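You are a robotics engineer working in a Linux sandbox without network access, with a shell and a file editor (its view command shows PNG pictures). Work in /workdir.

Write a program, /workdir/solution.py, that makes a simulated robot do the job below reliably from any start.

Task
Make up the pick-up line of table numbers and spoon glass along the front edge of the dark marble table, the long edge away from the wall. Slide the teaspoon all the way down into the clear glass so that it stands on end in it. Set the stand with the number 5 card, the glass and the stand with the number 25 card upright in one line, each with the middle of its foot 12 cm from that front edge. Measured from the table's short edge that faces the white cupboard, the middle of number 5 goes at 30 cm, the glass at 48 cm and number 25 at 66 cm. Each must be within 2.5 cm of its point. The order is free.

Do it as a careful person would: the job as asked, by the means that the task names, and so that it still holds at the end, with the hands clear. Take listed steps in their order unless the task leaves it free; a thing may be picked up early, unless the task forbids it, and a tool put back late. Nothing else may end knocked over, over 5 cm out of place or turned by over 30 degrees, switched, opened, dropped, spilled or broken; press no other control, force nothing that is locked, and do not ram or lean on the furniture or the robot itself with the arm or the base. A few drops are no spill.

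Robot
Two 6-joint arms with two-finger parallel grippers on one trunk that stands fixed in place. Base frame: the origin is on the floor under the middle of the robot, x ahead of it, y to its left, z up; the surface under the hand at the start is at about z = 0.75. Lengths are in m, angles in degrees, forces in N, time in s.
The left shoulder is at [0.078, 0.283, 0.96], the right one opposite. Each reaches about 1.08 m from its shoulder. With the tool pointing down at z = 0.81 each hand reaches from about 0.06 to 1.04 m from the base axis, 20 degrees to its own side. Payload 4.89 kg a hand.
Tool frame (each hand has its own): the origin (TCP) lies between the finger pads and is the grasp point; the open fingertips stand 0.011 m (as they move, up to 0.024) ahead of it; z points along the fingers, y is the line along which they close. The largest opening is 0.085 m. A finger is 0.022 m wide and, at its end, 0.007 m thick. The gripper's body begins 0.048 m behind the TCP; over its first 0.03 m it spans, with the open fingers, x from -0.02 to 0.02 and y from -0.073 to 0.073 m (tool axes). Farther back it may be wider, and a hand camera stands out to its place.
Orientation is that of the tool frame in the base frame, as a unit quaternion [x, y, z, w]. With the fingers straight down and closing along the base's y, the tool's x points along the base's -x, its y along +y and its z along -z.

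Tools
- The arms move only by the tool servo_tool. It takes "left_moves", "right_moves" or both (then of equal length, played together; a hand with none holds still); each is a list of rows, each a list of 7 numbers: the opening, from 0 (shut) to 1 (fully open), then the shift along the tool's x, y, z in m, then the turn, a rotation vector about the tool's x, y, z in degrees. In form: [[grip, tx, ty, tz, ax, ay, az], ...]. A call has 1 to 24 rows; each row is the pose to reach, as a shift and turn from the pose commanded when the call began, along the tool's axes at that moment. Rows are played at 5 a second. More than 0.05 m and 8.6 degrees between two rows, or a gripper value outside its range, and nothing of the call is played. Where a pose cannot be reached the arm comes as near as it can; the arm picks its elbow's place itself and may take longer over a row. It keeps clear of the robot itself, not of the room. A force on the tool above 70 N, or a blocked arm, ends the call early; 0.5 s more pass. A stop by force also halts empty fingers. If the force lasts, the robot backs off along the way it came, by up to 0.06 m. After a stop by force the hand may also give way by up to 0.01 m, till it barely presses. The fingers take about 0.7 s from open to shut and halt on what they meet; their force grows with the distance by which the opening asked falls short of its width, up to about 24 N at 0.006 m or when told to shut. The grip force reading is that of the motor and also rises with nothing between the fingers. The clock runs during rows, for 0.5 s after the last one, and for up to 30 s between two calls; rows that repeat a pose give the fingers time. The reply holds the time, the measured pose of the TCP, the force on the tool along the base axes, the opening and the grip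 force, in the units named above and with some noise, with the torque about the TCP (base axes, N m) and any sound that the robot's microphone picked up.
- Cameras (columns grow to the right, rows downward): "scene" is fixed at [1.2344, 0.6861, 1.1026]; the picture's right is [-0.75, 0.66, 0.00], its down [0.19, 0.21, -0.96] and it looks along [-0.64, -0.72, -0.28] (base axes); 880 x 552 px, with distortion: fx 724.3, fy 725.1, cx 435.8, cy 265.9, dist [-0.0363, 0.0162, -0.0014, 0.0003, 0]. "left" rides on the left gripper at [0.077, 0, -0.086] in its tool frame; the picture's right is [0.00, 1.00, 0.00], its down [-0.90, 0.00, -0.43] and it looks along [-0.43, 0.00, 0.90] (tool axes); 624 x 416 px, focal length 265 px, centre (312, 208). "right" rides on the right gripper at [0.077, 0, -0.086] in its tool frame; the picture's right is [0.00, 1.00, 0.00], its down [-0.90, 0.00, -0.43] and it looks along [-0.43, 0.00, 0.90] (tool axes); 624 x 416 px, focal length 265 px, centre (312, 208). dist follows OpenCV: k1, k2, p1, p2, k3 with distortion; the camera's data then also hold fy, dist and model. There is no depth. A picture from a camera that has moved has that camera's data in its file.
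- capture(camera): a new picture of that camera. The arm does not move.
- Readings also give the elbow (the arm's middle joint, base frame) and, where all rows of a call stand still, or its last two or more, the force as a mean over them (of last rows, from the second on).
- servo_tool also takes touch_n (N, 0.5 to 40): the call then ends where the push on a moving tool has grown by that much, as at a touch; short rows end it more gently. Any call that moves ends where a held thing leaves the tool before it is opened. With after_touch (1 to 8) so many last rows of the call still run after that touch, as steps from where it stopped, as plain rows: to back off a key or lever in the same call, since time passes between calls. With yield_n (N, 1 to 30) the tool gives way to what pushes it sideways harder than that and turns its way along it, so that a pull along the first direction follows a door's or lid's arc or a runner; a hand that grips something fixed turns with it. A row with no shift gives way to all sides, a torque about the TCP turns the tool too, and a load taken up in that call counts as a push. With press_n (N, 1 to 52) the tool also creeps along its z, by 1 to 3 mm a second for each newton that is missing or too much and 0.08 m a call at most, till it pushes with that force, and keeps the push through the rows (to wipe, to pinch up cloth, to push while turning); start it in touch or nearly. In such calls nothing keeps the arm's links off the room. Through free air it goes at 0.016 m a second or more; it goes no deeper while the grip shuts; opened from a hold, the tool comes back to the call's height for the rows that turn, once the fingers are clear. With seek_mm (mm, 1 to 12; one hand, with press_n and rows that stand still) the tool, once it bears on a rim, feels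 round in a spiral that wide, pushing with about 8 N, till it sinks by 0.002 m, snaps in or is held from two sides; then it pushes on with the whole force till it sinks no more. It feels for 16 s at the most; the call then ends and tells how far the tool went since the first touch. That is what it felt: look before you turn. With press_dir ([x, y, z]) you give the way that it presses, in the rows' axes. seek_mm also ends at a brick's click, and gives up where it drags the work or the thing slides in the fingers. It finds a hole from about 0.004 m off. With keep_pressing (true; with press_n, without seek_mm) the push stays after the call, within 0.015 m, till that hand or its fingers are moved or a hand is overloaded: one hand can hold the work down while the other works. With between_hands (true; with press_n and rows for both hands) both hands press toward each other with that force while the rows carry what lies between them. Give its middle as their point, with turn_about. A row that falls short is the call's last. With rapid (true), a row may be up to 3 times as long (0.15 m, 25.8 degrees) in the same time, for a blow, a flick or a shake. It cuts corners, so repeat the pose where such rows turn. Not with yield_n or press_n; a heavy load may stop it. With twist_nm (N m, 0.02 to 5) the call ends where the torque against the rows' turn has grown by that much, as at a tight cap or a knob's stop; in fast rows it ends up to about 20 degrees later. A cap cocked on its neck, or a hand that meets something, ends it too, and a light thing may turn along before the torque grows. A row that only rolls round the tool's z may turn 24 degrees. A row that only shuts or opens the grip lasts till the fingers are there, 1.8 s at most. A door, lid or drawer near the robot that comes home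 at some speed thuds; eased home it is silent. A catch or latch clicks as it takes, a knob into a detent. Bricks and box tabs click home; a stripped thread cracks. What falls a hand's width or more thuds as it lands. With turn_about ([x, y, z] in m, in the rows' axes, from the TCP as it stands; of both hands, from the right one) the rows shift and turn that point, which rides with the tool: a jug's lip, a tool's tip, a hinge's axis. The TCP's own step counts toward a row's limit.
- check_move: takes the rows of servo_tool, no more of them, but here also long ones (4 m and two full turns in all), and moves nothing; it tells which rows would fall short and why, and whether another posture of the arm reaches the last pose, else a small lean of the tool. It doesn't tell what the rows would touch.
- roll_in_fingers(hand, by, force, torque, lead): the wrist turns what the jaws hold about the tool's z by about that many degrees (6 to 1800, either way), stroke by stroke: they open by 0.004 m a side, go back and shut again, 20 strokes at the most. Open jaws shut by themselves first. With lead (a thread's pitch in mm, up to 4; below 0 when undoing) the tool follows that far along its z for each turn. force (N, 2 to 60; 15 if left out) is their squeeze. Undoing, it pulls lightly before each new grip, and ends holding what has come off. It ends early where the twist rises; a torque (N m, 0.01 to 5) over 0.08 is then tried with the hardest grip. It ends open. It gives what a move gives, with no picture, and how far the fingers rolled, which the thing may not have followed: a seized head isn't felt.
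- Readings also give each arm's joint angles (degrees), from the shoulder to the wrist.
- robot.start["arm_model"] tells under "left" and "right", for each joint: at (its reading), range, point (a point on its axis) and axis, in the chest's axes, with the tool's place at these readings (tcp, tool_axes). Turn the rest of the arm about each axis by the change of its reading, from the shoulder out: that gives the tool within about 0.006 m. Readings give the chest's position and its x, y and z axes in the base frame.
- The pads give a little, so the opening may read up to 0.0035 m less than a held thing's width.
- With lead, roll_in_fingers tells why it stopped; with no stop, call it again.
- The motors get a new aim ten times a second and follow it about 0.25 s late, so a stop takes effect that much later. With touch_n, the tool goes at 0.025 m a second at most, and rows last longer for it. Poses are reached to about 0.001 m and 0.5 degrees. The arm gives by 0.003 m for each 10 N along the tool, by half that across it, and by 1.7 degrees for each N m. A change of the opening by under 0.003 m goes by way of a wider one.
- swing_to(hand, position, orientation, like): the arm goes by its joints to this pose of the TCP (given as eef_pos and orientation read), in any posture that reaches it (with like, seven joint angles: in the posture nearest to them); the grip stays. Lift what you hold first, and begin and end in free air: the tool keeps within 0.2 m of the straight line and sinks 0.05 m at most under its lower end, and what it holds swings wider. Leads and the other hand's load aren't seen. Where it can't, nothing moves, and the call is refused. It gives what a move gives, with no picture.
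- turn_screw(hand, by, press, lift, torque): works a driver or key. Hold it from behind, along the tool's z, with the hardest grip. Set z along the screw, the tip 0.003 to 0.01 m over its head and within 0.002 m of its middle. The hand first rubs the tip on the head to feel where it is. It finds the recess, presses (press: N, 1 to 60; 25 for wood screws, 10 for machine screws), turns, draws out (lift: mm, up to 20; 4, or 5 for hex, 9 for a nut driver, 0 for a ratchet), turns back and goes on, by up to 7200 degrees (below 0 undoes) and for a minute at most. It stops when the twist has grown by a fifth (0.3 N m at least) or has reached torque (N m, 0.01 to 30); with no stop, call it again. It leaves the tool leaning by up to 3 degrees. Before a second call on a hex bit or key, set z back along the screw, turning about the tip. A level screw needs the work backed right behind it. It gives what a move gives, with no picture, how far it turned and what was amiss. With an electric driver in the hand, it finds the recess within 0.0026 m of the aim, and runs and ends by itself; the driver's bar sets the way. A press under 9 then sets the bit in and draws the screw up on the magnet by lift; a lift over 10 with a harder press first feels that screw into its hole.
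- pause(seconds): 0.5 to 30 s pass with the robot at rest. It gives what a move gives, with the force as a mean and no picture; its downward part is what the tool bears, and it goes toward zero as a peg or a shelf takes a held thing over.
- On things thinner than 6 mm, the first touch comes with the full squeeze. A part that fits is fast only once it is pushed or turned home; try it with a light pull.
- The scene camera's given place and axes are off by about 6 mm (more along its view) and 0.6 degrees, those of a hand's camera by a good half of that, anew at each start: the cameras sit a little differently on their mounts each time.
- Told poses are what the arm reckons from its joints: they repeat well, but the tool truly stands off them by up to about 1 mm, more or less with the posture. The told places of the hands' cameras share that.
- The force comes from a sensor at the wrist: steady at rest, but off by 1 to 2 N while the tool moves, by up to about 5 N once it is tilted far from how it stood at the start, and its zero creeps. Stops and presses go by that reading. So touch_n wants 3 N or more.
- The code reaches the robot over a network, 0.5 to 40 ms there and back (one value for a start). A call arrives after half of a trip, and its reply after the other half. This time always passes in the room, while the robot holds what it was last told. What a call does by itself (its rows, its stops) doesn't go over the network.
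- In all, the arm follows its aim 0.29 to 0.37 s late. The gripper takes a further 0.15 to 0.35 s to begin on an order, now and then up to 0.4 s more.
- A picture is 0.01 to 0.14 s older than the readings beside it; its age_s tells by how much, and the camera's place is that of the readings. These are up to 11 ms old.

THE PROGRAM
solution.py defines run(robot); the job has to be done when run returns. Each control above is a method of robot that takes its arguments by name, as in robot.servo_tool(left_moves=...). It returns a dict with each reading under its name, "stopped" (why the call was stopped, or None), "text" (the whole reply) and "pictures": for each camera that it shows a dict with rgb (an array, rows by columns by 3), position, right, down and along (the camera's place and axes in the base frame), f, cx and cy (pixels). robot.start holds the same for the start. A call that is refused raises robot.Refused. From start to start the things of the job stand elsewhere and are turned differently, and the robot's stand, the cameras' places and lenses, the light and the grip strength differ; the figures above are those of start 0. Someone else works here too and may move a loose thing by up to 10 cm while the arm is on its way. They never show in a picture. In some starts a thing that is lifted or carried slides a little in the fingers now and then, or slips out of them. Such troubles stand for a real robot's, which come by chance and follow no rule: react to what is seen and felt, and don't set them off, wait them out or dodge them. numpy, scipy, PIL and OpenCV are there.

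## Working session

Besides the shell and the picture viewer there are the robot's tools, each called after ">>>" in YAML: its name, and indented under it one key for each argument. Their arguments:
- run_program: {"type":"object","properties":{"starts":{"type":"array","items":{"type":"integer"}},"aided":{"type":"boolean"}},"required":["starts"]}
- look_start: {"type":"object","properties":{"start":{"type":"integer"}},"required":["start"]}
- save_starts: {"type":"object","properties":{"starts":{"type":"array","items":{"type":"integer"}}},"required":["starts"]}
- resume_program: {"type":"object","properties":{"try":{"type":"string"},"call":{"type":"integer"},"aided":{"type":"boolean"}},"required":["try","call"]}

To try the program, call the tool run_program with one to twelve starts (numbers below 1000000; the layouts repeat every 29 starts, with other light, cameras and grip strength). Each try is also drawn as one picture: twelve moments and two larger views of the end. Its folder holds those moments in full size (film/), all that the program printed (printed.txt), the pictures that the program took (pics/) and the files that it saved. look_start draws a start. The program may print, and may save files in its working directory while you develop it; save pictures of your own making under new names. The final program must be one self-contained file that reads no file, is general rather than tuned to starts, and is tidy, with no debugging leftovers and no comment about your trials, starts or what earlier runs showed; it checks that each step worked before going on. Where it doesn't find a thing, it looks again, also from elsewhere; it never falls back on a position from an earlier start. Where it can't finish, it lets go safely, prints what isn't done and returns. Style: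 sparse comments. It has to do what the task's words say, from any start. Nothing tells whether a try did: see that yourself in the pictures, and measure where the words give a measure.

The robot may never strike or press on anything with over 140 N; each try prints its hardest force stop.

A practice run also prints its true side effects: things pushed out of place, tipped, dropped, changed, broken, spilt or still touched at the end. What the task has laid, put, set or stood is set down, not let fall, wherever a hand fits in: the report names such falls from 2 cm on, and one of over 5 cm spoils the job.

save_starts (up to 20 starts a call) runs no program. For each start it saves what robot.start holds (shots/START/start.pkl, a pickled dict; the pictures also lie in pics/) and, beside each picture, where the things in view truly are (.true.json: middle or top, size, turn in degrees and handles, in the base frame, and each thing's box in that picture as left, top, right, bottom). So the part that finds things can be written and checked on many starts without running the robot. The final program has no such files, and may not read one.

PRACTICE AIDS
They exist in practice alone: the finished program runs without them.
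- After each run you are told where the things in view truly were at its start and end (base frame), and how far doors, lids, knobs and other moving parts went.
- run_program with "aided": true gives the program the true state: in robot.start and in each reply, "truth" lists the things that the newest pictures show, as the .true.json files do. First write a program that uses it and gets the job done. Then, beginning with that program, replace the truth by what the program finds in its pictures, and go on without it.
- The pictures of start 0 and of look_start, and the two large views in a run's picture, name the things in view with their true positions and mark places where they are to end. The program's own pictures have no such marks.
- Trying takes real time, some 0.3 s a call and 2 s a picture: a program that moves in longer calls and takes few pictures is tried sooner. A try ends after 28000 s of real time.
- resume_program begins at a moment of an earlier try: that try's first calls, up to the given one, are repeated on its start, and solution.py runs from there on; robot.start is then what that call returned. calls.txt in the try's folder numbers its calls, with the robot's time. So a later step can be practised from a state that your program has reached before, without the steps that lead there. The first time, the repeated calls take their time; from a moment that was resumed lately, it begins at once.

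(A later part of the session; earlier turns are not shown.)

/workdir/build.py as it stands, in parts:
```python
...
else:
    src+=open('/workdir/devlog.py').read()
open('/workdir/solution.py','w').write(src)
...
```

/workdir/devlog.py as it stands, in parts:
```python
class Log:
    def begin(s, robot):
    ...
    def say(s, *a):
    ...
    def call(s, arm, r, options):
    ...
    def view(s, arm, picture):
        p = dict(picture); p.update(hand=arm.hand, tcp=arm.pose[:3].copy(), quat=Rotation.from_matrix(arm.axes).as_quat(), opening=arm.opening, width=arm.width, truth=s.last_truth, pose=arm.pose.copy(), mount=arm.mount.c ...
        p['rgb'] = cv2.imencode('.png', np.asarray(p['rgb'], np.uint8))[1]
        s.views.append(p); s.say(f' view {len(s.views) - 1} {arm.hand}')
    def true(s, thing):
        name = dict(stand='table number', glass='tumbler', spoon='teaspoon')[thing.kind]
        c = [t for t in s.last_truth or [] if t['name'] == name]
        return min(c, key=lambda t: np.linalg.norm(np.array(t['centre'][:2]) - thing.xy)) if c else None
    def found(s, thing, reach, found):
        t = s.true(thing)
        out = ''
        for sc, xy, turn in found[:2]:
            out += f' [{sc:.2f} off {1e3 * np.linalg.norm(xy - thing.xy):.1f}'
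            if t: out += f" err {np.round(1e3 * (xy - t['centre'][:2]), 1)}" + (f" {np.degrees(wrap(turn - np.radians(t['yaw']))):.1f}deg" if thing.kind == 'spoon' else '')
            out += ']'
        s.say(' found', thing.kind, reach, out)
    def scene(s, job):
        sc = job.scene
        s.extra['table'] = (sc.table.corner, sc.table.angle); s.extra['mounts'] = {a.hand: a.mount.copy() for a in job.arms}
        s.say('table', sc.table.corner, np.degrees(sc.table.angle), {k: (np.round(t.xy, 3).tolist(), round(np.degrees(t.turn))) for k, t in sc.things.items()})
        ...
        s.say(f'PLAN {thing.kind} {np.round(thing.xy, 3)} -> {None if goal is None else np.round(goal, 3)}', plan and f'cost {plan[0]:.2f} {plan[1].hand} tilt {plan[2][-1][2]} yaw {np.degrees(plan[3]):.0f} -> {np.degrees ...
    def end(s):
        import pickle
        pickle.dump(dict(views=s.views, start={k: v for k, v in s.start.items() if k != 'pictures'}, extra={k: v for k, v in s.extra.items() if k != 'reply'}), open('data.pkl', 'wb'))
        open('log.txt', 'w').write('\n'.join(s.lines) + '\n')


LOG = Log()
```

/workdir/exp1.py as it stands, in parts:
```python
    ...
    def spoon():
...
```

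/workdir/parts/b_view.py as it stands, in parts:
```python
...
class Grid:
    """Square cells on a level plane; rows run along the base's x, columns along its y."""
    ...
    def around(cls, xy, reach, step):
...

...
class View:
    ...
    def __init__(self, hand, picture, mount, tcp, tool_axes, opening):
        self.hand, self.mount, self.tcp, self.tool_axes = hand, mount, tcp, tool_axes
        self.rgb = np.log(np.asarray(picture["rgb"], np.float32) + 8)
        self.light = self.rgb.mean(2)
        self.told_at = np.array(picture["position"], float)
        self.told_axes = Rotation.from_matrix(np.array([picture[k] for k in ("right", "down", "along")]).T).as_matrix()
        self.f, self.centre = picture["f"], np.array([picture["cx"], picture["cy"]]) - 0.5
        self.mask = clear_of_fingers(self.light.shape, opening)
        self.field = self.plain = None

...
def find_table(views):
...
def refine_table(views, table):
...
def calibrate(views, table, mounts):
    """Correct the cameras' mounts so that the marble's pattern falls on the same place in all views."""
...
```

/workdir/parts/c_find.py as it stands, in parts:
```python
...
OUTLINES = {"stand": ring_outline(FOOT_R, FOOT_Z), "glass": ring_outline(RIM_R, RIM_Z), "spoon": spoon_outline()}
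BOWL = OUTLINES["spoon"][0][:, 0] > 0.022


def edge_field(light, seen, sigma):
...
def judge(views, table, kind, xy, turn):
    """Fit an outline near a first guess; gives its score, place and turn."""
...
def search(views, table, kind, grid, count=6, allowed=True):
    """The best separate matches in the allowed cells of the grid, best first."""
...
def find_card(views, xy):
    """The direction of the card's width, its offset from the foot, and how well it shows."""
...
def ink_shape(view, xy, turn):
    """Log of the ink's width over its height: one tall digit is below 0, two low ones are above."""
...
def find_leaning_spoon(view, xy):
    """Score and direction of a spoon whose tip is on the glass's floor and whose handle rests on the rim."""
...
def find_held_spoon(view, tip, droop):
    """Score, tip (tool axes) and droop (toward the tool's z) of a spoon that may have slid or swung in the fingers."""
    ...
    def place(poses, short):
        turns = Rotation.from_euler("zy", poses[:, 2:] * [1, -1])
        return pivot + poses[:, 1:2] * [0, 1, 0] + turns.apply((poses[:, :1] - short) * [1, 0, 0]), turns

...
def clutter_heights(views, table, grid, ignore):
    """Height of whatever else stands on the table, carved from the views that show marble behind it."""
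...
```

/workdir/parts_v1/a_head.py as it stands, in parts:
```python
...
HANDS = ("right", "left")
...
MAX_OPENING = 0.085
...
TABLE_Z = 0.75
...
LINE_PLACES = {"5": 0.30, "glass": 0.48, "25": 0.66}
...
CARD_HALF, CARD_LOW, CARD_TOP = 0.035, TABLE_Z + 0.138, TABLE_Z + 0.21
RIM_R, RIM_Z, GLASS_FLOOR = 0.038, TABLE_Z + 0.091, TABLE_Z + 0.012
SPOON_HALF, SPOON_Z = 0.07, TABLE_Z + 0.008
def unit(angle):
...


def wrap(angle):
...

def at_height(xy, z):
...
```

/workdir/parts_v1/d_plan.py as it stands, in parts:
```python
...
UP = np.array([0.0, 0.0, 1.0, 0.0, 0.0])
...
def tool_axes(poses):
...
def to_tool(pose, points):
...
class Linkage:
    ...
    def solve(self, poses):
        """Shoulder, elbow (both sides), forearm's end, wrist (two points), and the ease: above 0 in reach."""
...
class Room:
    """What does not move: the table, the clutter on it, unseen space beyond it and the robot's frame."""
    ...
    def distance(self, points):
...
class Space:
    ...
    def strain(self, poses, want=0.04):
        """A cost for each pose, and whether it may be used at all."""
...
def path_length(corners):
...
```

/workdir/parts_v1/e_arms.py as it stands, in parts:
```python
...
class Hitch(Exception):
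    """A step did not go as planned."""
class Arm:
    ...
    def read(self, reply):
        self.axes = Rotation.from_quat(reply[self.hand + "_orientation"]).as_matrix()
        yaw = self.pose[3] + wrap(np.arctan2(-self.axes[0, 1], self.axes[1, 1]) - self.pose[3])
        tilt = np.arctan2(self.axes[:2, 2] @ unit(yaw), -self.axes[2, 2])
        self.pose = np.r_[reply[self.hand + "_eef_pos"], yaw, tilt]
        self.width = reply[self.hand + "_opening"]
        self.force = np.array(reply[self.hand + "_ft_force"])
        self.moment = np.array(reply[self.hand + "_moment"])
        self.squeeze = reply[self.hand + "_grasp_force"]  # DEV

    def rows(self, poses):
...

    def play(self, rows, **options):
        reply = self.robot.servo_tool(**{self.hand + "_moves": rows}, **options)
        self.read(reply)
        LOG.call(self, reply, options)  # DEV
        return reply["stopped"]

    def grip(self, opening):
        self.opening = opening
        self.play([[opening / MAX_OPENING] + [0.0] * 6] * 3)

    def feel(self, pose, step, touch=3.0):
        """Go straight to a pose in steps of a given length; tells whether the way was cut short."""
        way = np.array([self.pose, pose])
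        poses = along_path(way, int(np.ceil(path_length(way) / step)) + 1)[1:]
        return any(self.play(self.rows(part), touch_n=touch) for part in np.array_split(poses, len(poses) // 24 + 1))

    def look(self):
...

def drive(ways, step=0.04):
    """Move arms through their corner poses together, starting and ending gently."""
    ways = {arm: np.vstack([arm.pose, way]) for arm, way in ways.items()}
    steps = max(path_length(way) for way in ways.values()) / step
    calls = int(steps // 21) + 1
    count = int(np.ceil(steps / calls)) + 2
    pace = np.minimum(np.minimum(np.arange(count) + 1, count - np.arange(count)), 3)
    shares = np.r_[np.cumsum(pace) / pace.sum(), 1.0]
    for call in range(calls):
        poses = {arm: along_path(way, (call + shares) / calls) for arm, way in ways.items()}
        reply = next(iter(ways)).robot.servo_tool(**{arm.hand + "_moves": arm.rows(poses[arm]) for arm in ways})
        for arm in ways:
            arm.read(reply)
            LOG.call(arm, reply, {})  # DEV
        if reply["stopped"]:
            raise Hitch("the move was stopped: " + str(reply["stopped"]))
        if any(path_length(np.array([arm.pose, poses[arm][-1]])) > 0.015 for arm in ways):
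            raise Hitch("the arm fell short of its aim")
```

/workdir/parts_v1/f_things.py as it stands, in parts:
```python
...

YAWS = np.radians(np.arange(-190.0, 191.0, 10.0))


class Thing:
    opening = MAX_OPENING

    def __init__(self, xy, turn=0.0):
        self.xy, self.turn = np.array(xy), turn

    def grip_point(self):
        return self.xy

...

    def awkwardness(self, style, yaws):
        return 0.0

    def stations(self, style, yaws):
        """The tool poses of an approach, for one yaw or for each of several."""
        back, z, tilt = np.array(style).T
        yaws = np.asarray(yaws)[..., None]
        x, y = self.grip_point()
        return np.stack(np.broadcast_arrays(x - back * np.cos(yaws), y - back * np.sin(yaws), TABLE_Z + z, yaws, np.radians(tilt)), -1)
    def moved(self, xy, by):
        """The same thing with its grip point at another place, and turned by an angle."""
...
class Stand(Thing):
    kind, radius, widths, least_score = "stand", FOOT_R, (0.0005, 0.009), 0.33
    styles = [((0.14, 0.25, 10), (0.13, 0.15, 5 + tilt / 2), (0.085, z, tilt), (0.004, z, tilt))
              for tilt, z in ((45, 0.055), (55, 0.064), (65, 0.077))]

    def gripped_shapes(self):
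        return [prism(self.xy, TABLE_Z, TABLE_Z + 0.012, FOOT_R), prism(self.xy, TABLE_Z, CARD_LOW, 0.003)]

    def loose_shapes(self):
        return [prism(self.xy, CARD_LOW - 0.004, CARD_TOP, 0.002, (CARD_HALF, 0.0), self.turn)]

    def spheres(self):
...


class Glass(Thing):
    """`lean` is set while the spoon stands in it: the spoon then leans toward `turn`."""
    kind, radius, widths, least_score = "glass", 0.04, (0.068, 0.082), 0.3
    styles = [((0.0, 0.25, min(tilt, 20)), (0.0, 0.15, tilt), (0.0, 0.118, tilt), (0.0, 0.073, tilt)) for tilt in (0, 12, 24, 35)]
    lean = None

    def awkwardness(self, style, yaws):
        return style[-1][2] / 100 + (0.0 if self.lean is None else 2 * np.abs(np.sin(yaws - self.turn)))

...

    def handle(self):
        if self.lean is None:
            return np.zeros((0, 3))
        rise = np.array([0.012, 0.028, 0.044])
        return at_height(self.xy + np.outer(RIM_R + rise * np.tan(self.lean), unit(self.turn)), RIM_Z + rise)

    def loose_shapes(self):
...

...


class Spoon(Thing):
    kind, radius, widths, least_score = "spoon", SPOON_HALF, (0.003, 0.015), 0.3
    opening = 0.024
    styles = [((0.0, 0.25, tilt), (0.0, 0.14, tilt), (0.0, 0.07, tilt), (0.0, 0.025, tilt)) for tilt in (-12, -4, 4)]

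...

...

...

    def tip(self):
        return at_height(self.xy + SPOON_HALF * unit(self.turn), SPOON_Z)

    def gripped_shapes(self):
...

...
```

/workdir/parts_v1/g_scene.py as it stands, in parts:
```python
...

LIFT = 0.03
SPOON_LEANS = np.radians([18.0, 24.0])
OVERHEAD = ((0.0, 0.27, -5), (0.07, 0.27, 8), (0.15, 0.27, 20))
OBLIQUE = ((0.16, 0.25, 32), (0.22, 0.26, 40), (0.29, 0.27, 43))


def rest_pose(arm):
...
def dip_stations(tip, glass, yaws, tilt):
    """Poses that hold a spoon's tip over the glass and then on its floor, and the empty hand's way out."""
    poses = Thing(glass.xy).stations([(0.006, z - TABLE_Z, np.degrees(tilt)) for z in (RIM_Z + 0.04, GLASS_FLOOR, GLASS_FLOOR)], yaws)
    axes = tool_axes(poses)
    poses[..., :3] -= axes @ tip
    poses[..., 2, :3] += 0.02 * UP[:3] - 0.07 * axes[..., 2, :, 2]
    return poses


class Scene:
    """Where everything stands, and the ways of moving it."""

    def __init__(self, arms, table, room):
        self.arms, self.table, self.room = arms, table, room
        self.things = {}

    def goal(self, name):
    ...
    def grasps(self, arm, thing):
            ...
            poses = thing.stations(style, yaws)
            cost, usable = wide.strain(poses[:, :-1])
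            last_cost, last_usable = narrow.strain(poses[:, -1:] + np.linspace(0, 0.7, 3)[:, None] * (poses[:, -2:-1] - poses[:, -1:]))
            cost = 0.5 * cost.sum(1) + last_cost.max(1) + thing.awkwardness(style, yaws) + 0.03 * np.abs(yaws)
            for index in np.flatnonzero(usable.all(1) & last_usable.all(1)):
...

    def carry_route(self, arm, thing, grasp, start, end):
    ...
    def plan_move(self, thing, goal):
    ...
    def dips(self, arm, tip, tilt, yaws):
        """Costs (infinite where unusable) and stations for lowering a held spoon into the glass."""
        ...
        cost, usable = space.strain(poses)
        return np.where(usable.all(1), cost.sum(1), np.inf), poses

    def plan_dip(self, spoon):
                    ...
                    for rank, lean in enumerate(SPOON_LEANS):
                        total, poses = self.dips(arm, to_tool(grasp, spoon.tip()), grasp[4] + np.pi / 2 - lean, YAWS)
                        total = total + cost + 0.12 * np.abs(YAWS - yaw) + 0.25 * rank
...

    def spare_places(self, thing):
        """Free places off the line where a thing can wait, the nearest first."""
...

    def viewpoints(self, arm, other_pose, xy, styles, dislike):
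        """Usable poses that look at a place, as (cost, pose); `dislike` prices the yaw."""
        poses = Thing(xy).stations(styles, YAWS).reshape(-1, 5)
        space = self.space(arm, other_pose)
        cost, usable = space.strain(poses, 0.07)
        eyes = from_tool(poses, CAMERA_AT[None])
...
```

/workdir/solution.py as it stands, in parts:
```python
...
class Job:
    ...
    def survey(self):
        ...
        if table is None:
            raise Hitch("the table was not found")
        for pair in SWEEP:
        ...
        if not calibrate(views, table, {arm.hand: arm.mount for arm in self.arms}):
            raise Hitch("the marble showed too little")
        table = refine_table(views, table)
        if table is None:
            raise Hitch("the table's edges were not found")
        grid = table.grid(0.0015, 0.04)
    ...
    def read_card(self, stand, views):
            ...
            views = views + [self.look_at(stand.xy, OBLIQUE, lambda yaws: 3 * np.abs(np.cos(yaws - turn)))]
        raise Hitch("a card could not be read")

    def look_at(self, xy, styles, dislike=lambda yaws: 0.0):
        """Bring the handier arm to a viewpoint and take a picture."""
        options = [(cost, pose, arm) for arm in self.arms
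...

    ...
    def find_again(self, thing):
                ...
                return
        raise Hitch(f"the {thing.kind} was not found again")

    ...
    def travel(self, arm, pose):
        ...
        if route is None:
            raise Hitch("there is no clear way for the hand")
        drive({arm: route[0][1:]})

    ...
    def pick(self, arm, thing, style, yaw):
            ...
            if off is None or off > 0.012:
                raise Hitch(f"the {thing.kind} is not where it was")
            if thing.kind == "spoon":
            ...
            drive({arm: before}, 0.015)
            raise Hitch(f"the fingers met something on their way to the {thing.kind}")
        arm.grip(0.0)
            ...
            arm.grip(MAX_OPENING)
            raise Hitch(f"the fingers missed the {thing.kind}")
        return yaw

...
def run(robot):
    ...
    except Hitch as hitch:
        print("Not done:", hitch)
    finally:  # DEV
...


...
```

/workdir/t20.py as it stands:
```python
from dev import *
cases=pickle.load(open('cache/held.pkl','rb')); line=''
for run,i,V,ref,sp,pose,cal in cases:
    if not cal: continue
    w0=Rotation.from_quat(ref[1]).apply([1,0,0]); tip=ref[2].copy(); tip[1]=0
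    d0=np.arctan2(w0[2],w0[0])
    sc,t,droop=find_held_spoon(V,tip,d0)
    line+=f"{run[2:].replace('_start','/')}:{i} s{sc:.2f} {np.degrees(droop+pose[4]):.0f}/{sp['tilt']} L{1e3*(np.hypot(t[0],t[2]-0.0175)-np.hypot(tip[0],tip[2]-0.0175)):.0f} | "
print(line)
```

```bash
cd /workdir && python - <<'EOF'
p='parts/c_find.py'; s=open(p).read()
s=s.replace('''turns = Rotation.from_euler("zy", poses[:, 2:] * [1, -1])''','''turns = Rotation.from_euler("zy", poses[:, 2:] * [1, -1]) * Rotation.from_euler("x", np.pi)''')
open(p,'w').write(s)

p='parts/f_things.py'; s=open(p).read()
s=s.replace('''YAWS = np.radians(np.arange(-190.0, 191.0, 10.0))


class Thing:
    opening = MAX_OPENING

    def __init__(self, xy, turn=0.0):
        self.xy, self.turn = np.array(xy), turn
''','''YAWS = np.radians(np.arange(-190.0, 191.0, 10.0))


class Thing:
    opening, shut, touch = MAX_OPENING, 0.0, 3.0
    sights = ((0.0, 0.27, -5), (0.07, 0.27, 8), (0.15, 0.27, 20))

    def __init__(self, xy, turn=0.0):
        self.xy, self.turn = np.array(xy), turn
        self.misses = []
''')
s=s.replace('''    def awkwardness(self, style, yaws):
        return 0.0

''','''    def awkwardness(self, style, yaws):
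        return 0.0

    def mistrust(self, yaws):
        """A cost for approaches that have failed with the thing standing where it does."""
        return sum(0.8 * np.exp(-(yaws - yaw) ** 2 / 0.3) for xy, yaw in self.misses if np.linalg.norm(xy - self.xy) < 0.008)

''')
s=s.replace('''    styles = [((0.14, 0.25, 10), (0.13, 0.15, 5 + tilt / 2), (0.085, z, tilt), (0.004, z, tilt))
              for tilt, z in ((45, 0.055), (55, 0.064), (65, 0.077))]
''','''    styles = [((0.14, 0.25, 10), (0.13, 0.15, 5 + tilt / 2), (0.08, z + 0.03, tilt), (0.004, z, tilt))
              for tilt, z in ((45, 0.055), (55, 0.064), (65, 0.077))]
    sights = ((0.16, 0.25, 32), (0.22, 0.26, 40), (0.29, 0.27, 43))
''')
s=s.replace('''    """`lean` is set while the spoon stands in it: the spoon then leans toward `turn`."""
    kind, radius, widths, least_score = "glass", 0.04, (0.068, 0.082), 0.3
''','''    """A spoon that stands in it leans toward `turn`."""
    kind, radius, widths, least_score = "glass", 0.04, (0.07, 0.083), 0.3
    shut, has_spoon = 0.066, False
''')
s=s.replace('''    lean = None

''','''
''')
s=s.replace("(0.0 if self.lean is None else 2 * np.abs(np.sin(yaws - self.turn)))","self.has_spoon * 2 * np.abs(np.sin(yaws - self.turn))")
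s=s.replace('''        if self.lean is None:
            return np.zeros((0, 3))
        rise = np.array([0.012, 0.028, 0.044])
        return at_height(self.xy + np.outer(RIM_R + rise * np.tan(self.lean), unit(self.turn)), RIM_Z + rise)
''','''        rise = np.array([0.012, 0.026, 0.04] if self.has_spoon else [])
        return at_height(self.xy + np.outer(RIM_R + 0.65 * rise, unit(self.turn)), RIM_Z + rise)
''')
s=s.replace('''"spoon", SPOON_HALF, (0.003, 0.015), 0.3
    opening = 0.024
''','''"spoon", SPOON_HALF, (0.001, 0.015), 0.33
    opening, touch = 0.024, 6.0
''')
s=s.replace('''    def tip(self):
        return at_height(self.xy + SPOON_HALF * unit(self.turn), SPOON_Z)
''','''    def tip(self, grasp):
        """The bowl's tip in tool axes, once the fingers have squared the spoon."""
        return to_tool(grasp, at_height(self.xy + SPOON_HALF * unit(self.turn), SPOON_Z)) * [1, 0, 1]
''')
open(p,'w').write(s)

p='parts/g_scene.py'; s=open(p).read()
s=s.replace('''LIFT = 0.03
SPOON_LEANS = np.radians([18.0, 24.0])
OVERHEAD = ((0.0, 0.27, -5), (0.07, 0.27, 8), (0.15, 0.27, 20))
OBLIQUE = ((0.16, 0.25, 32), (0.22, 0.26, 40), (0.29, 0.27, 43))
''','''LIFT = 0.035
SPOON_LEANS = np.radians([18.0, 24.0])
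''')
s=s.replace('''    """Poses that hold a spoon's tip over the glass and then on its floor, and the empty hand's way out."""
    poses = Thing(glass.xy).stations([(0.006, z - TABLE_Z, np.degrees(tilt)) for z in (RIM_Z + 0.04, GLASS_FLOOR, GLASS_FLOOR)], yaws)
    axes = tool_axes(poses)
    poses[..., :3] -= axes @ tip
    poses[..., 2, :3] += 0.02 * UP[:3] - 0.07 * axes[..., 2, :, 2]
''','''    """Poses with a spoon's tip high over the glass, by its rim, over its mouth and on its floor; then the hand's way out."""
    places = (0.02, RIM_Z + 0.04), (0.035, RIM_Z + 0.015), (0.006, RIM_Z + 0.015), (0.006, GLASS_FLOOR), (0.006, GLASS_FLOOR)
    poses = Thing(glass.xy).stations([(back, z - TABLE_Z, np.degrees(tilt)) for back, z in places], yaws)
    axes = tool_axes(poses)
    poses[..., :3] -= axes @ tip
    poses[..., -1, :3] += 0.02 * UP[:3] - 0.07 * axes[..., -1, :, 2]
''')
s=s.replace('''            cost, usable = wide.strain(poses[:, :-1])
''','''            cost, usable = wide.strain(np.concatenate([poses[:, :-1], (poses[:, :-2] + poses[:, 1:-1]) / 2], 1))
''')
s=s.replace('''cost = 0.5 * cost.sum(1) + last_cost.max(1) + thing.awkwardness(style, yaws) + 0.03 * np.abs(yaws)''','''cost = 0.3 * cost.sum(1) + last_cost.max(1) + thing.awkwardness(style, yaws) + thing.mistrust(yaws) + 0.03 * np.abs(yaws)''')
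s=s.replace("cost.sum(1), np.inf), poses","0.6 * cost.sum(1), np.inf), poses")
s=s.replace("to_tool(grasp, spoon.tip())","spoon.tip(grasp)")
s=s.replace('''    def viewpoints(self, arm, other_pose, xy, styles, dislike):
        """Usable poses that look at a place, as (cost, pose); `dislike` prices the yaw."""
        poses = Thing(xy).stations(styles, YAWS).reshape(-1, 5)
        space = self.space(arm, other_pose)
''','''    def viewpoints(self, arm, thing, dislike):
        """Usable poses that look at a thing, as (cost, pose); `dislike` prices the yaw."""
        xy, styles = thing.xy, thing.sights
        poses = Thing(xy).stations(styles, YAWS).reshape(-1, 5)
        space = self.space(arm, rest_pose(self.other(arm)))
''')
open(p,'w').write(s)

p='parts/e_arms.py'; s=open(p).read()
s=s.replace('''    def play(self, rows, **options):
        reply = self.robot.servo_tool(**{self.hand + "_moves": rows}, **options)
        self.read(reply)
        LOG.call(self, reply, options)  # DEV
        return reply["stopped"]

    def grip(self, opening):
        self.opening = opening
        self.play([[opening / MAX_OPENING] + [0.0] * 6] * 3)
''','''    def grip(self, opening):
        self.opening = opening
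        play({self: [[opening / MAX_OPENING] + [0.0] * 6] * 3})

    def holds(self, thing):
        return self.opening == thing.shut and thing.widths[0] < self.width < thing.widths[1]
''')
s=s.replace("any(self.play(self.rows(part), touch_n=touch) for","any(play({self: self.rows(part)}, touch_n=touch) for")
s=s.replace('''        self.force = np.array(reply[self.hand + "_ft_force"])
        self.moment = np.array(reply[self.hand + "_moment"])
''','''        self.force = np.array(reply[self.hand + "_ft_force"])  # DEV
        self.moment = np.array(reply[self.hand + "_moment"])  # DEV
''')
s=s.replace('''def drive(ways, step=0.04):''','''def play(rows, **options):
    """Play each arm's rows in one call; gives the reason if it was stopped."""
    robot = next(iter(rows)).robot
    try:
        reply = robot.servo_tool(**{arm.hand + "_moves": rows[arm] for arm in rows}, **options)
    except robot.Refused as refusal:
        raise Hitch(f"a move was refused: {refusal}") from refusal
    for arm in rows:
        arm.read(reply)
        LOG.call(arm, reply, options)  # DEV
    return reply["stopped"]


def drive(ways, step=0.04):''')
s=s.replace('''        reply = next(iter(ways)).robot.servo_tool(**{arm.hand + "_moves": arm.rows(poses[arm]) for arm in ways})
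        for arm in ways:
            arm.read(reply)
            LOG.call(arm, reply, {})  # DEV
        if reply["stopped"]:
            raise Hitch("the move was stopped: " + str(reply["stopped"]))
''','''        stopped = play({arm: arm.rows(poses[arm]) for arm in ways})
        if stopped:
            raise Hitch(str(stopped))
''')
open(p,'w').write(s)
EOF
cat > parts/h_job.py <<'EOF'


# ---------------------------------------------------------------- the job

# Rows of (u, v, yaw, tilt) for the right hand and for the left.
SWEEP = (((0.11, 0.13, 0, -8), (0.11, 0.70, 0, -8)), ((0.11, 0.42, 0, -8), (0.11, 1.0, 0, -8)),
         ((0.27, 0.46, -50, 0), (0.27, 1.0, -60, 0)), ((0.31, 0.36, 10, 10), (0.31, 0.84, -10, 10)),
         ((0.27, 0.13, 60, 0), (0.27, 0.66, 50, 0)))
SWEEP_SHIFTS = np.array([[0.0, 0.0], [0.05, 0.06], [-0.03, -0.06]])
TOLERANCE = 0.013
ROUNDS = 24


def unlike(old_yaws):
    return lambda yaws: sum(2 * np.exp(-wrap(yaws - old) ** 2 / 0.5) for old in old_yaws)


class Job:
    def __init__(self, robot):
        self.arms = [Arm(robot, hand) for hand in HANDS]
        self.scene, self.missing, self.parked = None, set(), []

    # ---- the first look around

    def look_with_both(self, poses):
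        ways = {}
        for arm, pose in zip(self.arms, poses):
            easy = np.r_[0.6, arm.linkage.base[1], pose[2:]]
            nearer = pose + np.linspace(0, 1, 40)[:, None] * (easy - pose)
            ways[arm] = nearer[np.argmax(arm.linkage.solve(nearer)[1] > 0.3)]
        drive(ways)
        return [arm.look() for arm in self.arms]

    def sweep(self, table, shift):
        return [view for pair in SWEEP for view in self.look_with_both(
            [np.r_[table.xy(u, v) + shift, 1.07, np.radians([yaw, tilt])] for u, v, yaw, tilt in pair])]

    def survey(self, shift):
        drive({arm: np.r_[arm.pose[:2], 1.1, arm.pose[3:]] for arm in self.arms})
        views = self.look_with_both([np.r_[shift + (0.56, y), 1.12, 0.0, np.radians(-15)] for y in (-0.35, 0.25)])
        table = find_table(views)
        if table is None:
            raise Hitch("the table was not found")
        views += self.sweep(table, shift)
        if not calibrate(views, table, {arm.hand: arm.mount for arm in self.arms}):
            raise Hitch("the marble showed too little")
        table = refine_table(views, table)
        if table is None:
            raise Hitch("the table's edges were not found")
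        self.scene = take_stock(self.arms, table, views)
        things = self.scene.things
        inks = {name: self.read_card(things[name], views) for name in ("a", "b")}
        for name, number in zip(sorted(inks, key=inks.get), ("5", "25")):
            things[number] = things.pop(name)
        LOG.scene(self)  # DEV

    def read_card(self, stand, views):
        yaws = []
        for _ in range(5):
            turn, shift, score = find_card(views, stand.xy)
            inks = []
            for view in views:
                sight = view.told_at - at_height(stand.xy, CARD_TOP - CARD_HALF)
                if abs(sight[:2] @ unit(turn + np.pi / 2)) > 0.4 * np.linalg.norm(sight) and np.linalg.norm(sight) < 0.5:
                    inks.append(ink_shape(view, stand.xy + shift, turn))
            inks = [ink for ink in inks if ink is not None]
            LOG.say("card", score, inks)  # DEV
            if inks and score > CARD_SCORE:
                return np.median(inks)
            views = [self.find(stand, lambda y: 3 * np.abs(np.cos(y - stand.turn)) + unlike(yaws)(y))]
            yaws.append(views[0].yaw)
        raise Hitch("a card could not be read")

    # ---- keeping track

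    def look_at(self, thing, dislike):
        """Bring the handier arm to a viewpoint and take a picture."""
        options = [(cost, pose, arm) for arm in self.arms for cost, pose in self.scene.viewpoints(arm, thing, dislike)]
        if not options:
            raise Hitch(f"there is no viewpoint for the {thing.kind}")
        _, pose, arm = min(options, key=lambda option: option[0])
        self.rest(self.scene.other(arm))
        self.travel(arm, pose)
        return arm.look()

    def shows(self, thing, view, within=0.008):
        """Whether a picture has the thing where it should be; a steep view also refines that place."""
        score, xy, turn = judge([view], self.scene.table, thing.kind, thing.xy, thing.turn)
        LOG.found(thing, "shows", [(score, xy, turn)])  # DEV
        steep = view.told_at[2] - TABLE_Z > 0.7 * np.linalg.norm(view.told_at[:2] - xy) and view.told_at[2] > RIM_Z + 0.08
        if score < thing.least_score or np.linalg.norm(xy - thing.xy) > (within if steep else 0.011):
            return False
        if steep:
            thing.xy, thing.turn = xy, turn
        return True

    def spot(self, thing, views, grid):
        """Take the best match in a part of the table as the thing's place, if there is a fair one."""
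        allowed = self.scene.room.distance(at_height(grid.xy, TABLE_Z + 0.01)) > -0.01
        for other in self.scene.things.values():
            if other is not thing and "spoon" not in (thing.kind, other.kind):
                allowed &= np.linalg.norm(grid.xy - other.xy, axis=-1) > 0.06
        found = search(views, self.scene.table, thing.kind, grid, 10, allowed)
        LOG.found(thing, "spot", found)  # DEV
        if not found or found[0][0] < thing.least_score:
            return False
        thing.xy = found[0][1]
        if thing.kind == "spoon":
            thing.turn = found[0][2]
        return True

    def find(self, thing, dislike=lambda yaws: 0.0):
        """Look for a thing, from ever other sides, till a picture shows it where it is thought to be."""
        origin, yaws, shifts = thing.xy, [], iter(SWEEP_SHIFTS)
        for attempt in range(7):
            view = self.look_at(thing, lambda y: dislike(y) + unlike(yaws[-2:])(y))
            yaws.append(view.yaw)
            if self.shows(thing, view):
                if thing.kind == "stand":
                    turn, _, score = find_card([view], thing.xy)
                    LOG.card(thing, turn, score)  # DEV
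                    thing.turn = turn if score > CARD_SCORE else thing.turn
                return view
            if attempt in (2, 5):
                self.rest_both()
                spotted = self.spot(thing, self.sweep(self.scene.table, next(shifts)), self.scene.table.grid(0.0015, 0.04))
            else:
                spotted = self.spot(thing, [view], Grid.around(origin, 0.25, 0.0015))
            if not spotted:
                thing.xy = origin
        raise Hitch(f"the {thing.kind} was not found")

    def look_into_glass(self):
        """Find the glass and see from two sides whether the spoon stands in it."""
        glass, yaws, turns = self.scene.things["glass"], [], []
        for attempt in range(4):
            view = self.find(glass, unlike(yaws))
            yaws.append(view.yaw)
            score, turn = find_leaning_spoon(view, glass.xy)
            LOG.say("leaning", round(score, 2), round(np.degrees(turn)))  # DEV
            if score > 0.28 and any(abs(wrap(turn - old)) < 0.25 for old in turns):
                glass.has_spoon, glass.turn = True, turn
                self.scene.things.pop("spoon", None)
                return
            if score > 0.28:
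                turns.append(turn)
            elif not turns and attempt >= 2 * glass.has_spoon:
                break
        glass.has_spoon = False
        self.scene.things.setdefault("spoon", Spoon(glass.xy))

    def review(self):
        """Look at everything anew."""
        self.missing = set()
        for name in ("glass", "spoon", "5", "25"):
            try:
                if name == "glass":
                    self.look_into_glass()
                elif name in self.scene.things:
                    self.find(self.scene.things[name])
            except Hitch as hitch:
                print("While looking:", hitch)
                self.missing.add(name)

    # ---- handling

    def travel(self, arm, pose):
        route = self.scene.space(arm, self.scene.other(arm).pose).route(arm.pose, pose)
        if route is None:
            raise Hitch("there is no clear way for the hand")
        arm.opening = MAX_OPENING
        drive({arm: route[0][1:]})

    def rest(self, arm):
        if path_length(np.array([arm.pose, rest_pose(arm)])) > 0.01:
            self.travel(arm, rest_pose(arm))

    def rest_both(self):
        for arm in sorted(self.arms, key=lambda arm: -path_length(np.array([arm.pose, rest_pose(arm)]))):
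            self.rest(arm)

    def withdraw(self, arm, stations):
        """Back off straight to the first station, then climb by those of the others that are clear."""
        drive({arm: stations[0]}, 0.015)
        space = self.scene.space(arm, self.scene.other(arm).pose)
        for station in stations[1:]:
            if station[2] > arm.pose[2] and space.strain(station[None])[1][0]:
                self.travel(arm, station)

    def pick(self, arm, thing, style, yaw):
        """Approach a thing, looking from each station, and grip it; gives the pose of the grasp."""
        self.rest(self.scene.other(arm))
        self.travel(arm, thing.stations(style, yaw)[0])
        passed = []
        try:
            for index in range(len(style) - 1):
                if index:
                    drive({arm: thing.stations(style, yaw)[index]}, 0.03)
                passed.insert(0, arm.pose)
                turn = thing.turn
                if not self.shows(thing, arm.look(), 0.008 if index < len(style) - 2 else 0.004):
                    raise Hitch(f"the {thing.kind} is not where it was")
                yaw += thing.turn - turn
            self.close_in(arm, thing, *thing.stations(style, yaw)[-2:])
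        except Hitch:
            thing.misses.append((thing.xy, yaw))
            if arm.opening == thing.shut:
                arm.grip(thing.opening)
            self.withdraw(arm, passed)
            raise
        return arm.pose

    def close_in(self, arm, thing, before, grasp):
        arm.opening = thing.opening
        drive({arm: before})
        if thing.kind == "spoon":
            if arm.feel(grasp + 0.006 * UP, 0.004) or not arm.feel(grasp - 0.006 * UP, 0.001):
                raise Hitch("the fingers did not meet the table by the spoon")
        elif arm.feel(grasp, 0.005 if thing.kind == "stand" else 0.003):
            raise Hitch(f"the fingers met something on their way to the {thing.kind}")
        arm.grip(thing.shut)
        if not arm.holds(thing):
            raise Hitch(f"the fingers missed the {thing.kind}")

    def carry(self, arm, thing, grasp, end):
        route = self.scene.carry_route(arm, thing, grasp, arm.pose, end)
        if route is None:
            raise Hitch(f"there is no clear way for the {thing.kind}")
        drive({arm: route[0][1:]}, 0.018)
        arm.look()  # DEV
        if not arm.holds(thing):
            raise Hitch(f"the {thing.kind} slipped out")

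    def set_down(self, arm, thing, style, grasp):
        """Lower the thing, if it is still held, till it stands; let go and withdraw."""
        low = np.r_[arm.pose[:2], grasp[2], arm.pose[3:]]
        if arm.holds(thing) and not arm.feel(low + 0.012 * UP, 0.004, thing.touch):
            arm.feel(low - 0.008 * UP, 0.0015, thing.touch)
        if arm.holds(thing):
            arm.grip(thing.opening)
        place = thing.moved(arm.pose[:2] + style[-1][0] * unit(arm.pose[3]), arm.pose[3] - grasp[3])
        thing.xy, thing.turn = place.xy, place.turn
        stations = thing.stations(style, arm.pose[3])
        self.withdraw(arm, [arm.pose + stations[-2] - stations[-1], *stations[-3::-1]])

    def put_back(self, arm, thing, style, grasp):
        try:
            if arm.holds(thing):
                self.carry(arm, thing, grasp, grasp + (0.1 if thing.kind == "spoon" else LIFT) * UP)
        finally:
            self.set_down(arm, thing, style, grasp)

    def move(self, thing, plan):
        _, arm, style, yaw, end = plan
        grasp = self.pick(arm, thing, style, yaw)
        try:
            drive({arm: grasp + LIFT * UP}, 0.012)
            self.carry(arm, thing, grasp, end)
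        except Hitch:
            self.put_back(arm, thing, style, grasp)
            raise
        self.set_down(arm, thing, style, grasp)
        self.find(thing)

    def check_spoon(self, arm, spoon, grasp):
        """The held spoon's tip in tool axes, and how far it has swung since it was gripped."""
        score, tip, droop = find_held_spoon(arm.look(), spoon.tip(grasp), -grasp[4])
        LOG.say("held", round(score, 2), np.round(tip, 4), "swing", round(np.degrees(droop + grasp[4]), 1))  # DEV
        if not arm.holds(spoon) or score < 0.17:
            raise Hitch("the spoon does not sit right in the fingers")
        return tip, max(droop + grasp[4], 0.0)

    def lower_spoon(self, arm, spoon, grasp):
        """Slide the spoon down into the glass till it meets the floor; gives the hand's way out."""
        glass = self.scene.things["glass"]
        tip, swing = self.check_spoon(arm, spoon, grasp)
        costs, poses = self.scene.dips(arm, tip, arm.pose[4] - swing, arm.pose[3:4])
        if not np.isfinite(costs[0]):
            raise Hitch("the spoon cannot be lowered as it is held")
        over, by_rim, at_mouth, down, away = poses[0]
        drive({arm: over}, 0.012)
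        try:
            if arm.feel(by_rim, 0.005) or not self.shows(glass, arm.look()):
                raise Hitch("the glass is not where it was")
            if not (arm.feel(at_mouth, 0.005) or arm.feel(down + 0.012 * UP, 0.004)):
                arm.feel(down - 0.008 * UP, 0.001)
            if not arm.holds(spoon) or arm.pose[2] > down[2] + 0.013 or not self.shows(glass, arm.look()):
                raise Hitch("the spoon did not go down into the glass")
        except Hitch:
            drive({arm: np.r_[arm.pose[:2], over[2:]]}, 0.012)
            raise
        return away + arm.pose - down

    def dip(self, spoon, plan):
        _, arm, style, yaw, end = plan
        grasp = self.pick(arm, spoon, style, yaw)
        try:
            drive({arm: grasp + LIFT * UP}, 0.012)
            self.check_spoon(arm, spoon, grasp)
            self.carry(arm, spoon, grasp, end)
            away = self.lower_spoon(arm, spoon, grasp)
        except Hitch:
            self.put_back(arm, spoon, style, grasp)
            raise
        arm.grip(spoon.opening)
        glass = self.scene.things["glass"]
        glass.has_spoon, glass.turn = True, arm.pose[3]
        del self.scene.things["spoon"]
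        self.withdraw(arm, [away, away + 0.1 * UP])
        self.look_into_glass()
        if not glass.has_spoon:
            raise Hitch("the spoon does not stand in the glass")

    # ---- deciding

    def misplaced(self):
        things = self.scene.things
        return [name for name in ("glass", "5", "25") if np.linalg.norm(things[name].xy - self.scene.goal(name)) > TOLERANCE]

    def steps(self):
        """What could be done next, the most useful first, as (name, goal, whether it is only to make room)."""
        scene = self.scene
        todo = [name for name in self.misplaced() if name not in self.missing]
        dip = ["spoon"] if "spoon" in scene.things and not self.missing & {"spoon", "glass"} else []
        blockers = {name: scene.blockers(scene.things[name], scene.goal(name)) for name in todo}
        free = [name for name in todo if not blockers[name]]
        for name in free + dip if "glass" in free else dip + free:
            yield name, None if name == "spoon" else scene.goal(name), False
        stuck = free + dip
        crowd = [name for name, thing in scene.things.items() for other in stuck
                 if name != other and np.linalg.norm(thing.xy - scene.things[other].xy) < 0.2]
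        for name in dict.fromkeys(sum(blockers.values(), []) + dip + crowd):
            if name not in self.missing and self.parked.count(name) < 2:
                yield from ((name, place, True) for place in scene.spare_places(scene.things[name]))

    def step(self):
        """Do the next thing; tells whether there was one."""
        for name, goal, parking in self.steps():
            thing = self.scene.things[name]
            plan = self.scene.plan_dip(thing) if goal is None else self.scene.plan_move(thing, goal)
            LOG.plan(thing, goal, plan)  # DEV
            if plan is not None:
                (self.dip if goal is None else self.move)(thing, plan)
                self.parked += [name] * parking
                return True
        return False

    def work(self):
        """Do the job; gives what is left undone."""
        for shift in SWEEP_SHIFTS:
            try:
                self.survey(shift)
                break
            except Hitch as hitch:
                print("Looking again:", hitch)
        else:
            return ["everything, as the table and its things were not all found"]
        doubtful = False
        for _ in range(ROUNDS):
            try:
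                if doubtful:
                    self.review()
                acted = self.step()
                if doubtful and not acted:
                    break
                doubtful = not acted
            except Hitch as hitch:
                print("Looking again:", hitch)
                LOG.say("HITCH", hitch)  # DEV
                doubtful = True
        undone = [f"{name} is not seen at its place" for name in LINE_PLACES if name in self.missing or name in self.misplaced()]
        if "spoon" in self.scene.things:
            undone.append("the spoon is not in the glass")
        try:
            self.rest_both()
        except Hitch as hitch:
            undone.append(f"the hands are not at rest ({hitch})")
        return undone


def run(robot):
    LOG.begin(robot)  # DEV
    undone = Job(robot).work()
    LOG.end()  # DEV
    print("Not done: " + "; ".join(undone) if undone else "Done.")
EOF
python - <<'EOF'
p='/workdir/parts/g_scene.py'; s=open(p).read()
s+='''

def take_stock(arms, table, views):
    """The scene as the views show it; the stands are called a and b till their cards are read."""
    grid = table.grid(0.0015, 0.04)
    found = {kind: search(views, table, kind.kind, grid, 12) for kind in (Stand, Glass, Spoon)}
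    LOG.say("stock", [[round(m[0], 2) for m in f[:3]] for f in found.values()])  # DEV
    things = {}
    for name, kind, rank in (("glass", Glass, 0), ("spoon", Spoon, 0), ("a", Stand, 0), ("b", Stand, 1)):
        if len(found[kind]) <= rank or found[kind][rank][0] < kind.least_score:
            raise Hitch(f"no {kind.kind} was found")
        _, xy, turn = found[kind][rank]
        things[name] = kind(xy, find_card(views, xy)[0] if kind is Stand else turn)
    grid = table.grid(0.005)
    heights = clutter_heights(views, table, grid, [(thing.xy, thing.radius + 0.02) for thing in things.values()])
    return Scene(arms, table, Room(table, grid, heights, [arm.linkage.base for arm in arms]), things)
'''
s=s.replace('''    def __init__(self, arms, table, room):
        self.arms, self.table, self.room = arms, table, room
        self.things = {}
''','''    def __init__(self, arms, table, room, things):
        self.arms, self.table, self.room, self.things = arms, table, room, things
''')
open(p,'w').write(s)
p='/workdir/parts/b_view.py'; s=open(p).read()
s=s.replace('''        self.rgb = np.log(''','''        self.yaw = np.arctan2(-tool_axes[0, 1], tool_axes[1, 1])
        self.rgb = np.log(''')
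open(p,'w').write(s)
p='/workdir/parts/c_find.py'; s=open(p).read()
s=s.replace('''BOWL = OUTLINES["spoon"][0][:, 0] > 0.022
''','''BOWL = OUTLINES["spoon"][0][:, 0] > 0.022
CARD_SCORE = 0.33
''')
open(p,'w').write(s)
p='/workdir/devlog.py'; s=open(p).read()
s=s.replace('''    def scene(s, job):''','''    def card(s, thing, turn, score):
        t = s.true(thing)
        s.say(f' cardturn s{score:.2f} new {np.degrees(turn):.0f} old {np.degrees(thing.turn) % 180:.0f} true', t and t['yaw'] % 180)
    def scene(s, job):''')
s=s.replace('''s.views.append(p); s.say(f' view {len(s.views) - 1} {arm.hand}')''','''s.views.append(p); s.say(f' view {len(s.views) - 1} {arm.hand}')
        s.track(arm)
    def track(s, arm):
        seen = s.extra.setdefault('seen', [])
        for t in s.last_truth or []:
            if t['name'] not in ('table number', 'tumbler', 'teaspoon'): continue
            c = np.array(t['centre']); same = [e for e in seen if e[0] == t['name']]
            e = min(same, key=lambda e: np.linalg.norm(e[1] - c)) if same else None
            if e is None or (t['name'] == 'table number' and len(same) < 2 and np.linalg.norm(e[1] - c) > 0.2):
                seen.append([t['name'], c]); continue
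            if np.linalg.norm(e[1] - c) > 0.003:
                s.say(f"TRUTH {t['name']} {e[1].tolist()} -> {c.tolist()} yaw {t['yaw']} tilt {t.get('tilt')} tcp-dist {np.linalg.norm(c - arm.pose[:3]):.2f} w{arm.width:.3f}")
                e[1] = c''')
s=s.replace('''    def end(s):
''','''    def end(s):
        s.say('real', round(__import__('time').time() - s.t0))
''')
open(p,'w').write(s)
EOF
cat > /tmp/wrap.py <<'EOF'
EOF
cat >> devlog.py <<'EOF'
_run = run
def run(robot):
    try:
        _run(robot)
    except BaseException:
        import traceback
        LOG.say('CRASH', traceback.format_exc()); LOG.end(); raise
EOF
python t20.py | cut -c1-700; python build.py
```

```text
1/1:22 s0.45 -1/0 L0 | 1/1:23 s0.41 72/72 L-1 | 1/0:15 s0.36 1/2 L0 | 1/0:16 s0.46 73/72 L-0 | 1/14:22 s0.39 -1/1 L0 | 1/14:23 s0.36 72/72 L1 | 1/19:22 s0.41 -1/0 L0 | 1/19:23 s0.40 72/72 L1 | 0/2:5 s0.42 -1/0 L-3 | 0/2:6 s0.37 74/72 L-2 | 0/2:7 s0.42 0/0 L-3 | 0/2:12 s0.44 -1/0 L-2 | 0/2:13 s0.42 72/72 L-2 | 0/2:14 s0.40 8/9 L-2 | 0/2:19 s0.12 53/6 L-19 | 0/2:20 s0.23 127/72 L-18 | 0/2:21 s0.16 53/5 L-19 | 0/2:26 s0.43 0/1 L-2 | 0/21:5 s0.48 -1/1 L-6 | 0/21:6 s0.36 77/75 L-4 | 0/21:7 s0.44 3/5 L-5 | 0/21:12 s0.43 3/3 L-6 | 0/21:13 s0.44 80/79 L-5 | 0/21:14 s0.42 7/8 L-6 | 0/21:19 s0.47 -0/1 L-6 | 0/21:20 s0.41 74/72 L-5 | 0/21:21 s0.47 -1/1 L-7 | 0/21:26 s0.46 -1/1 L-6 | 0/21:31 s0.45 0/2 L
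1604 lines
```

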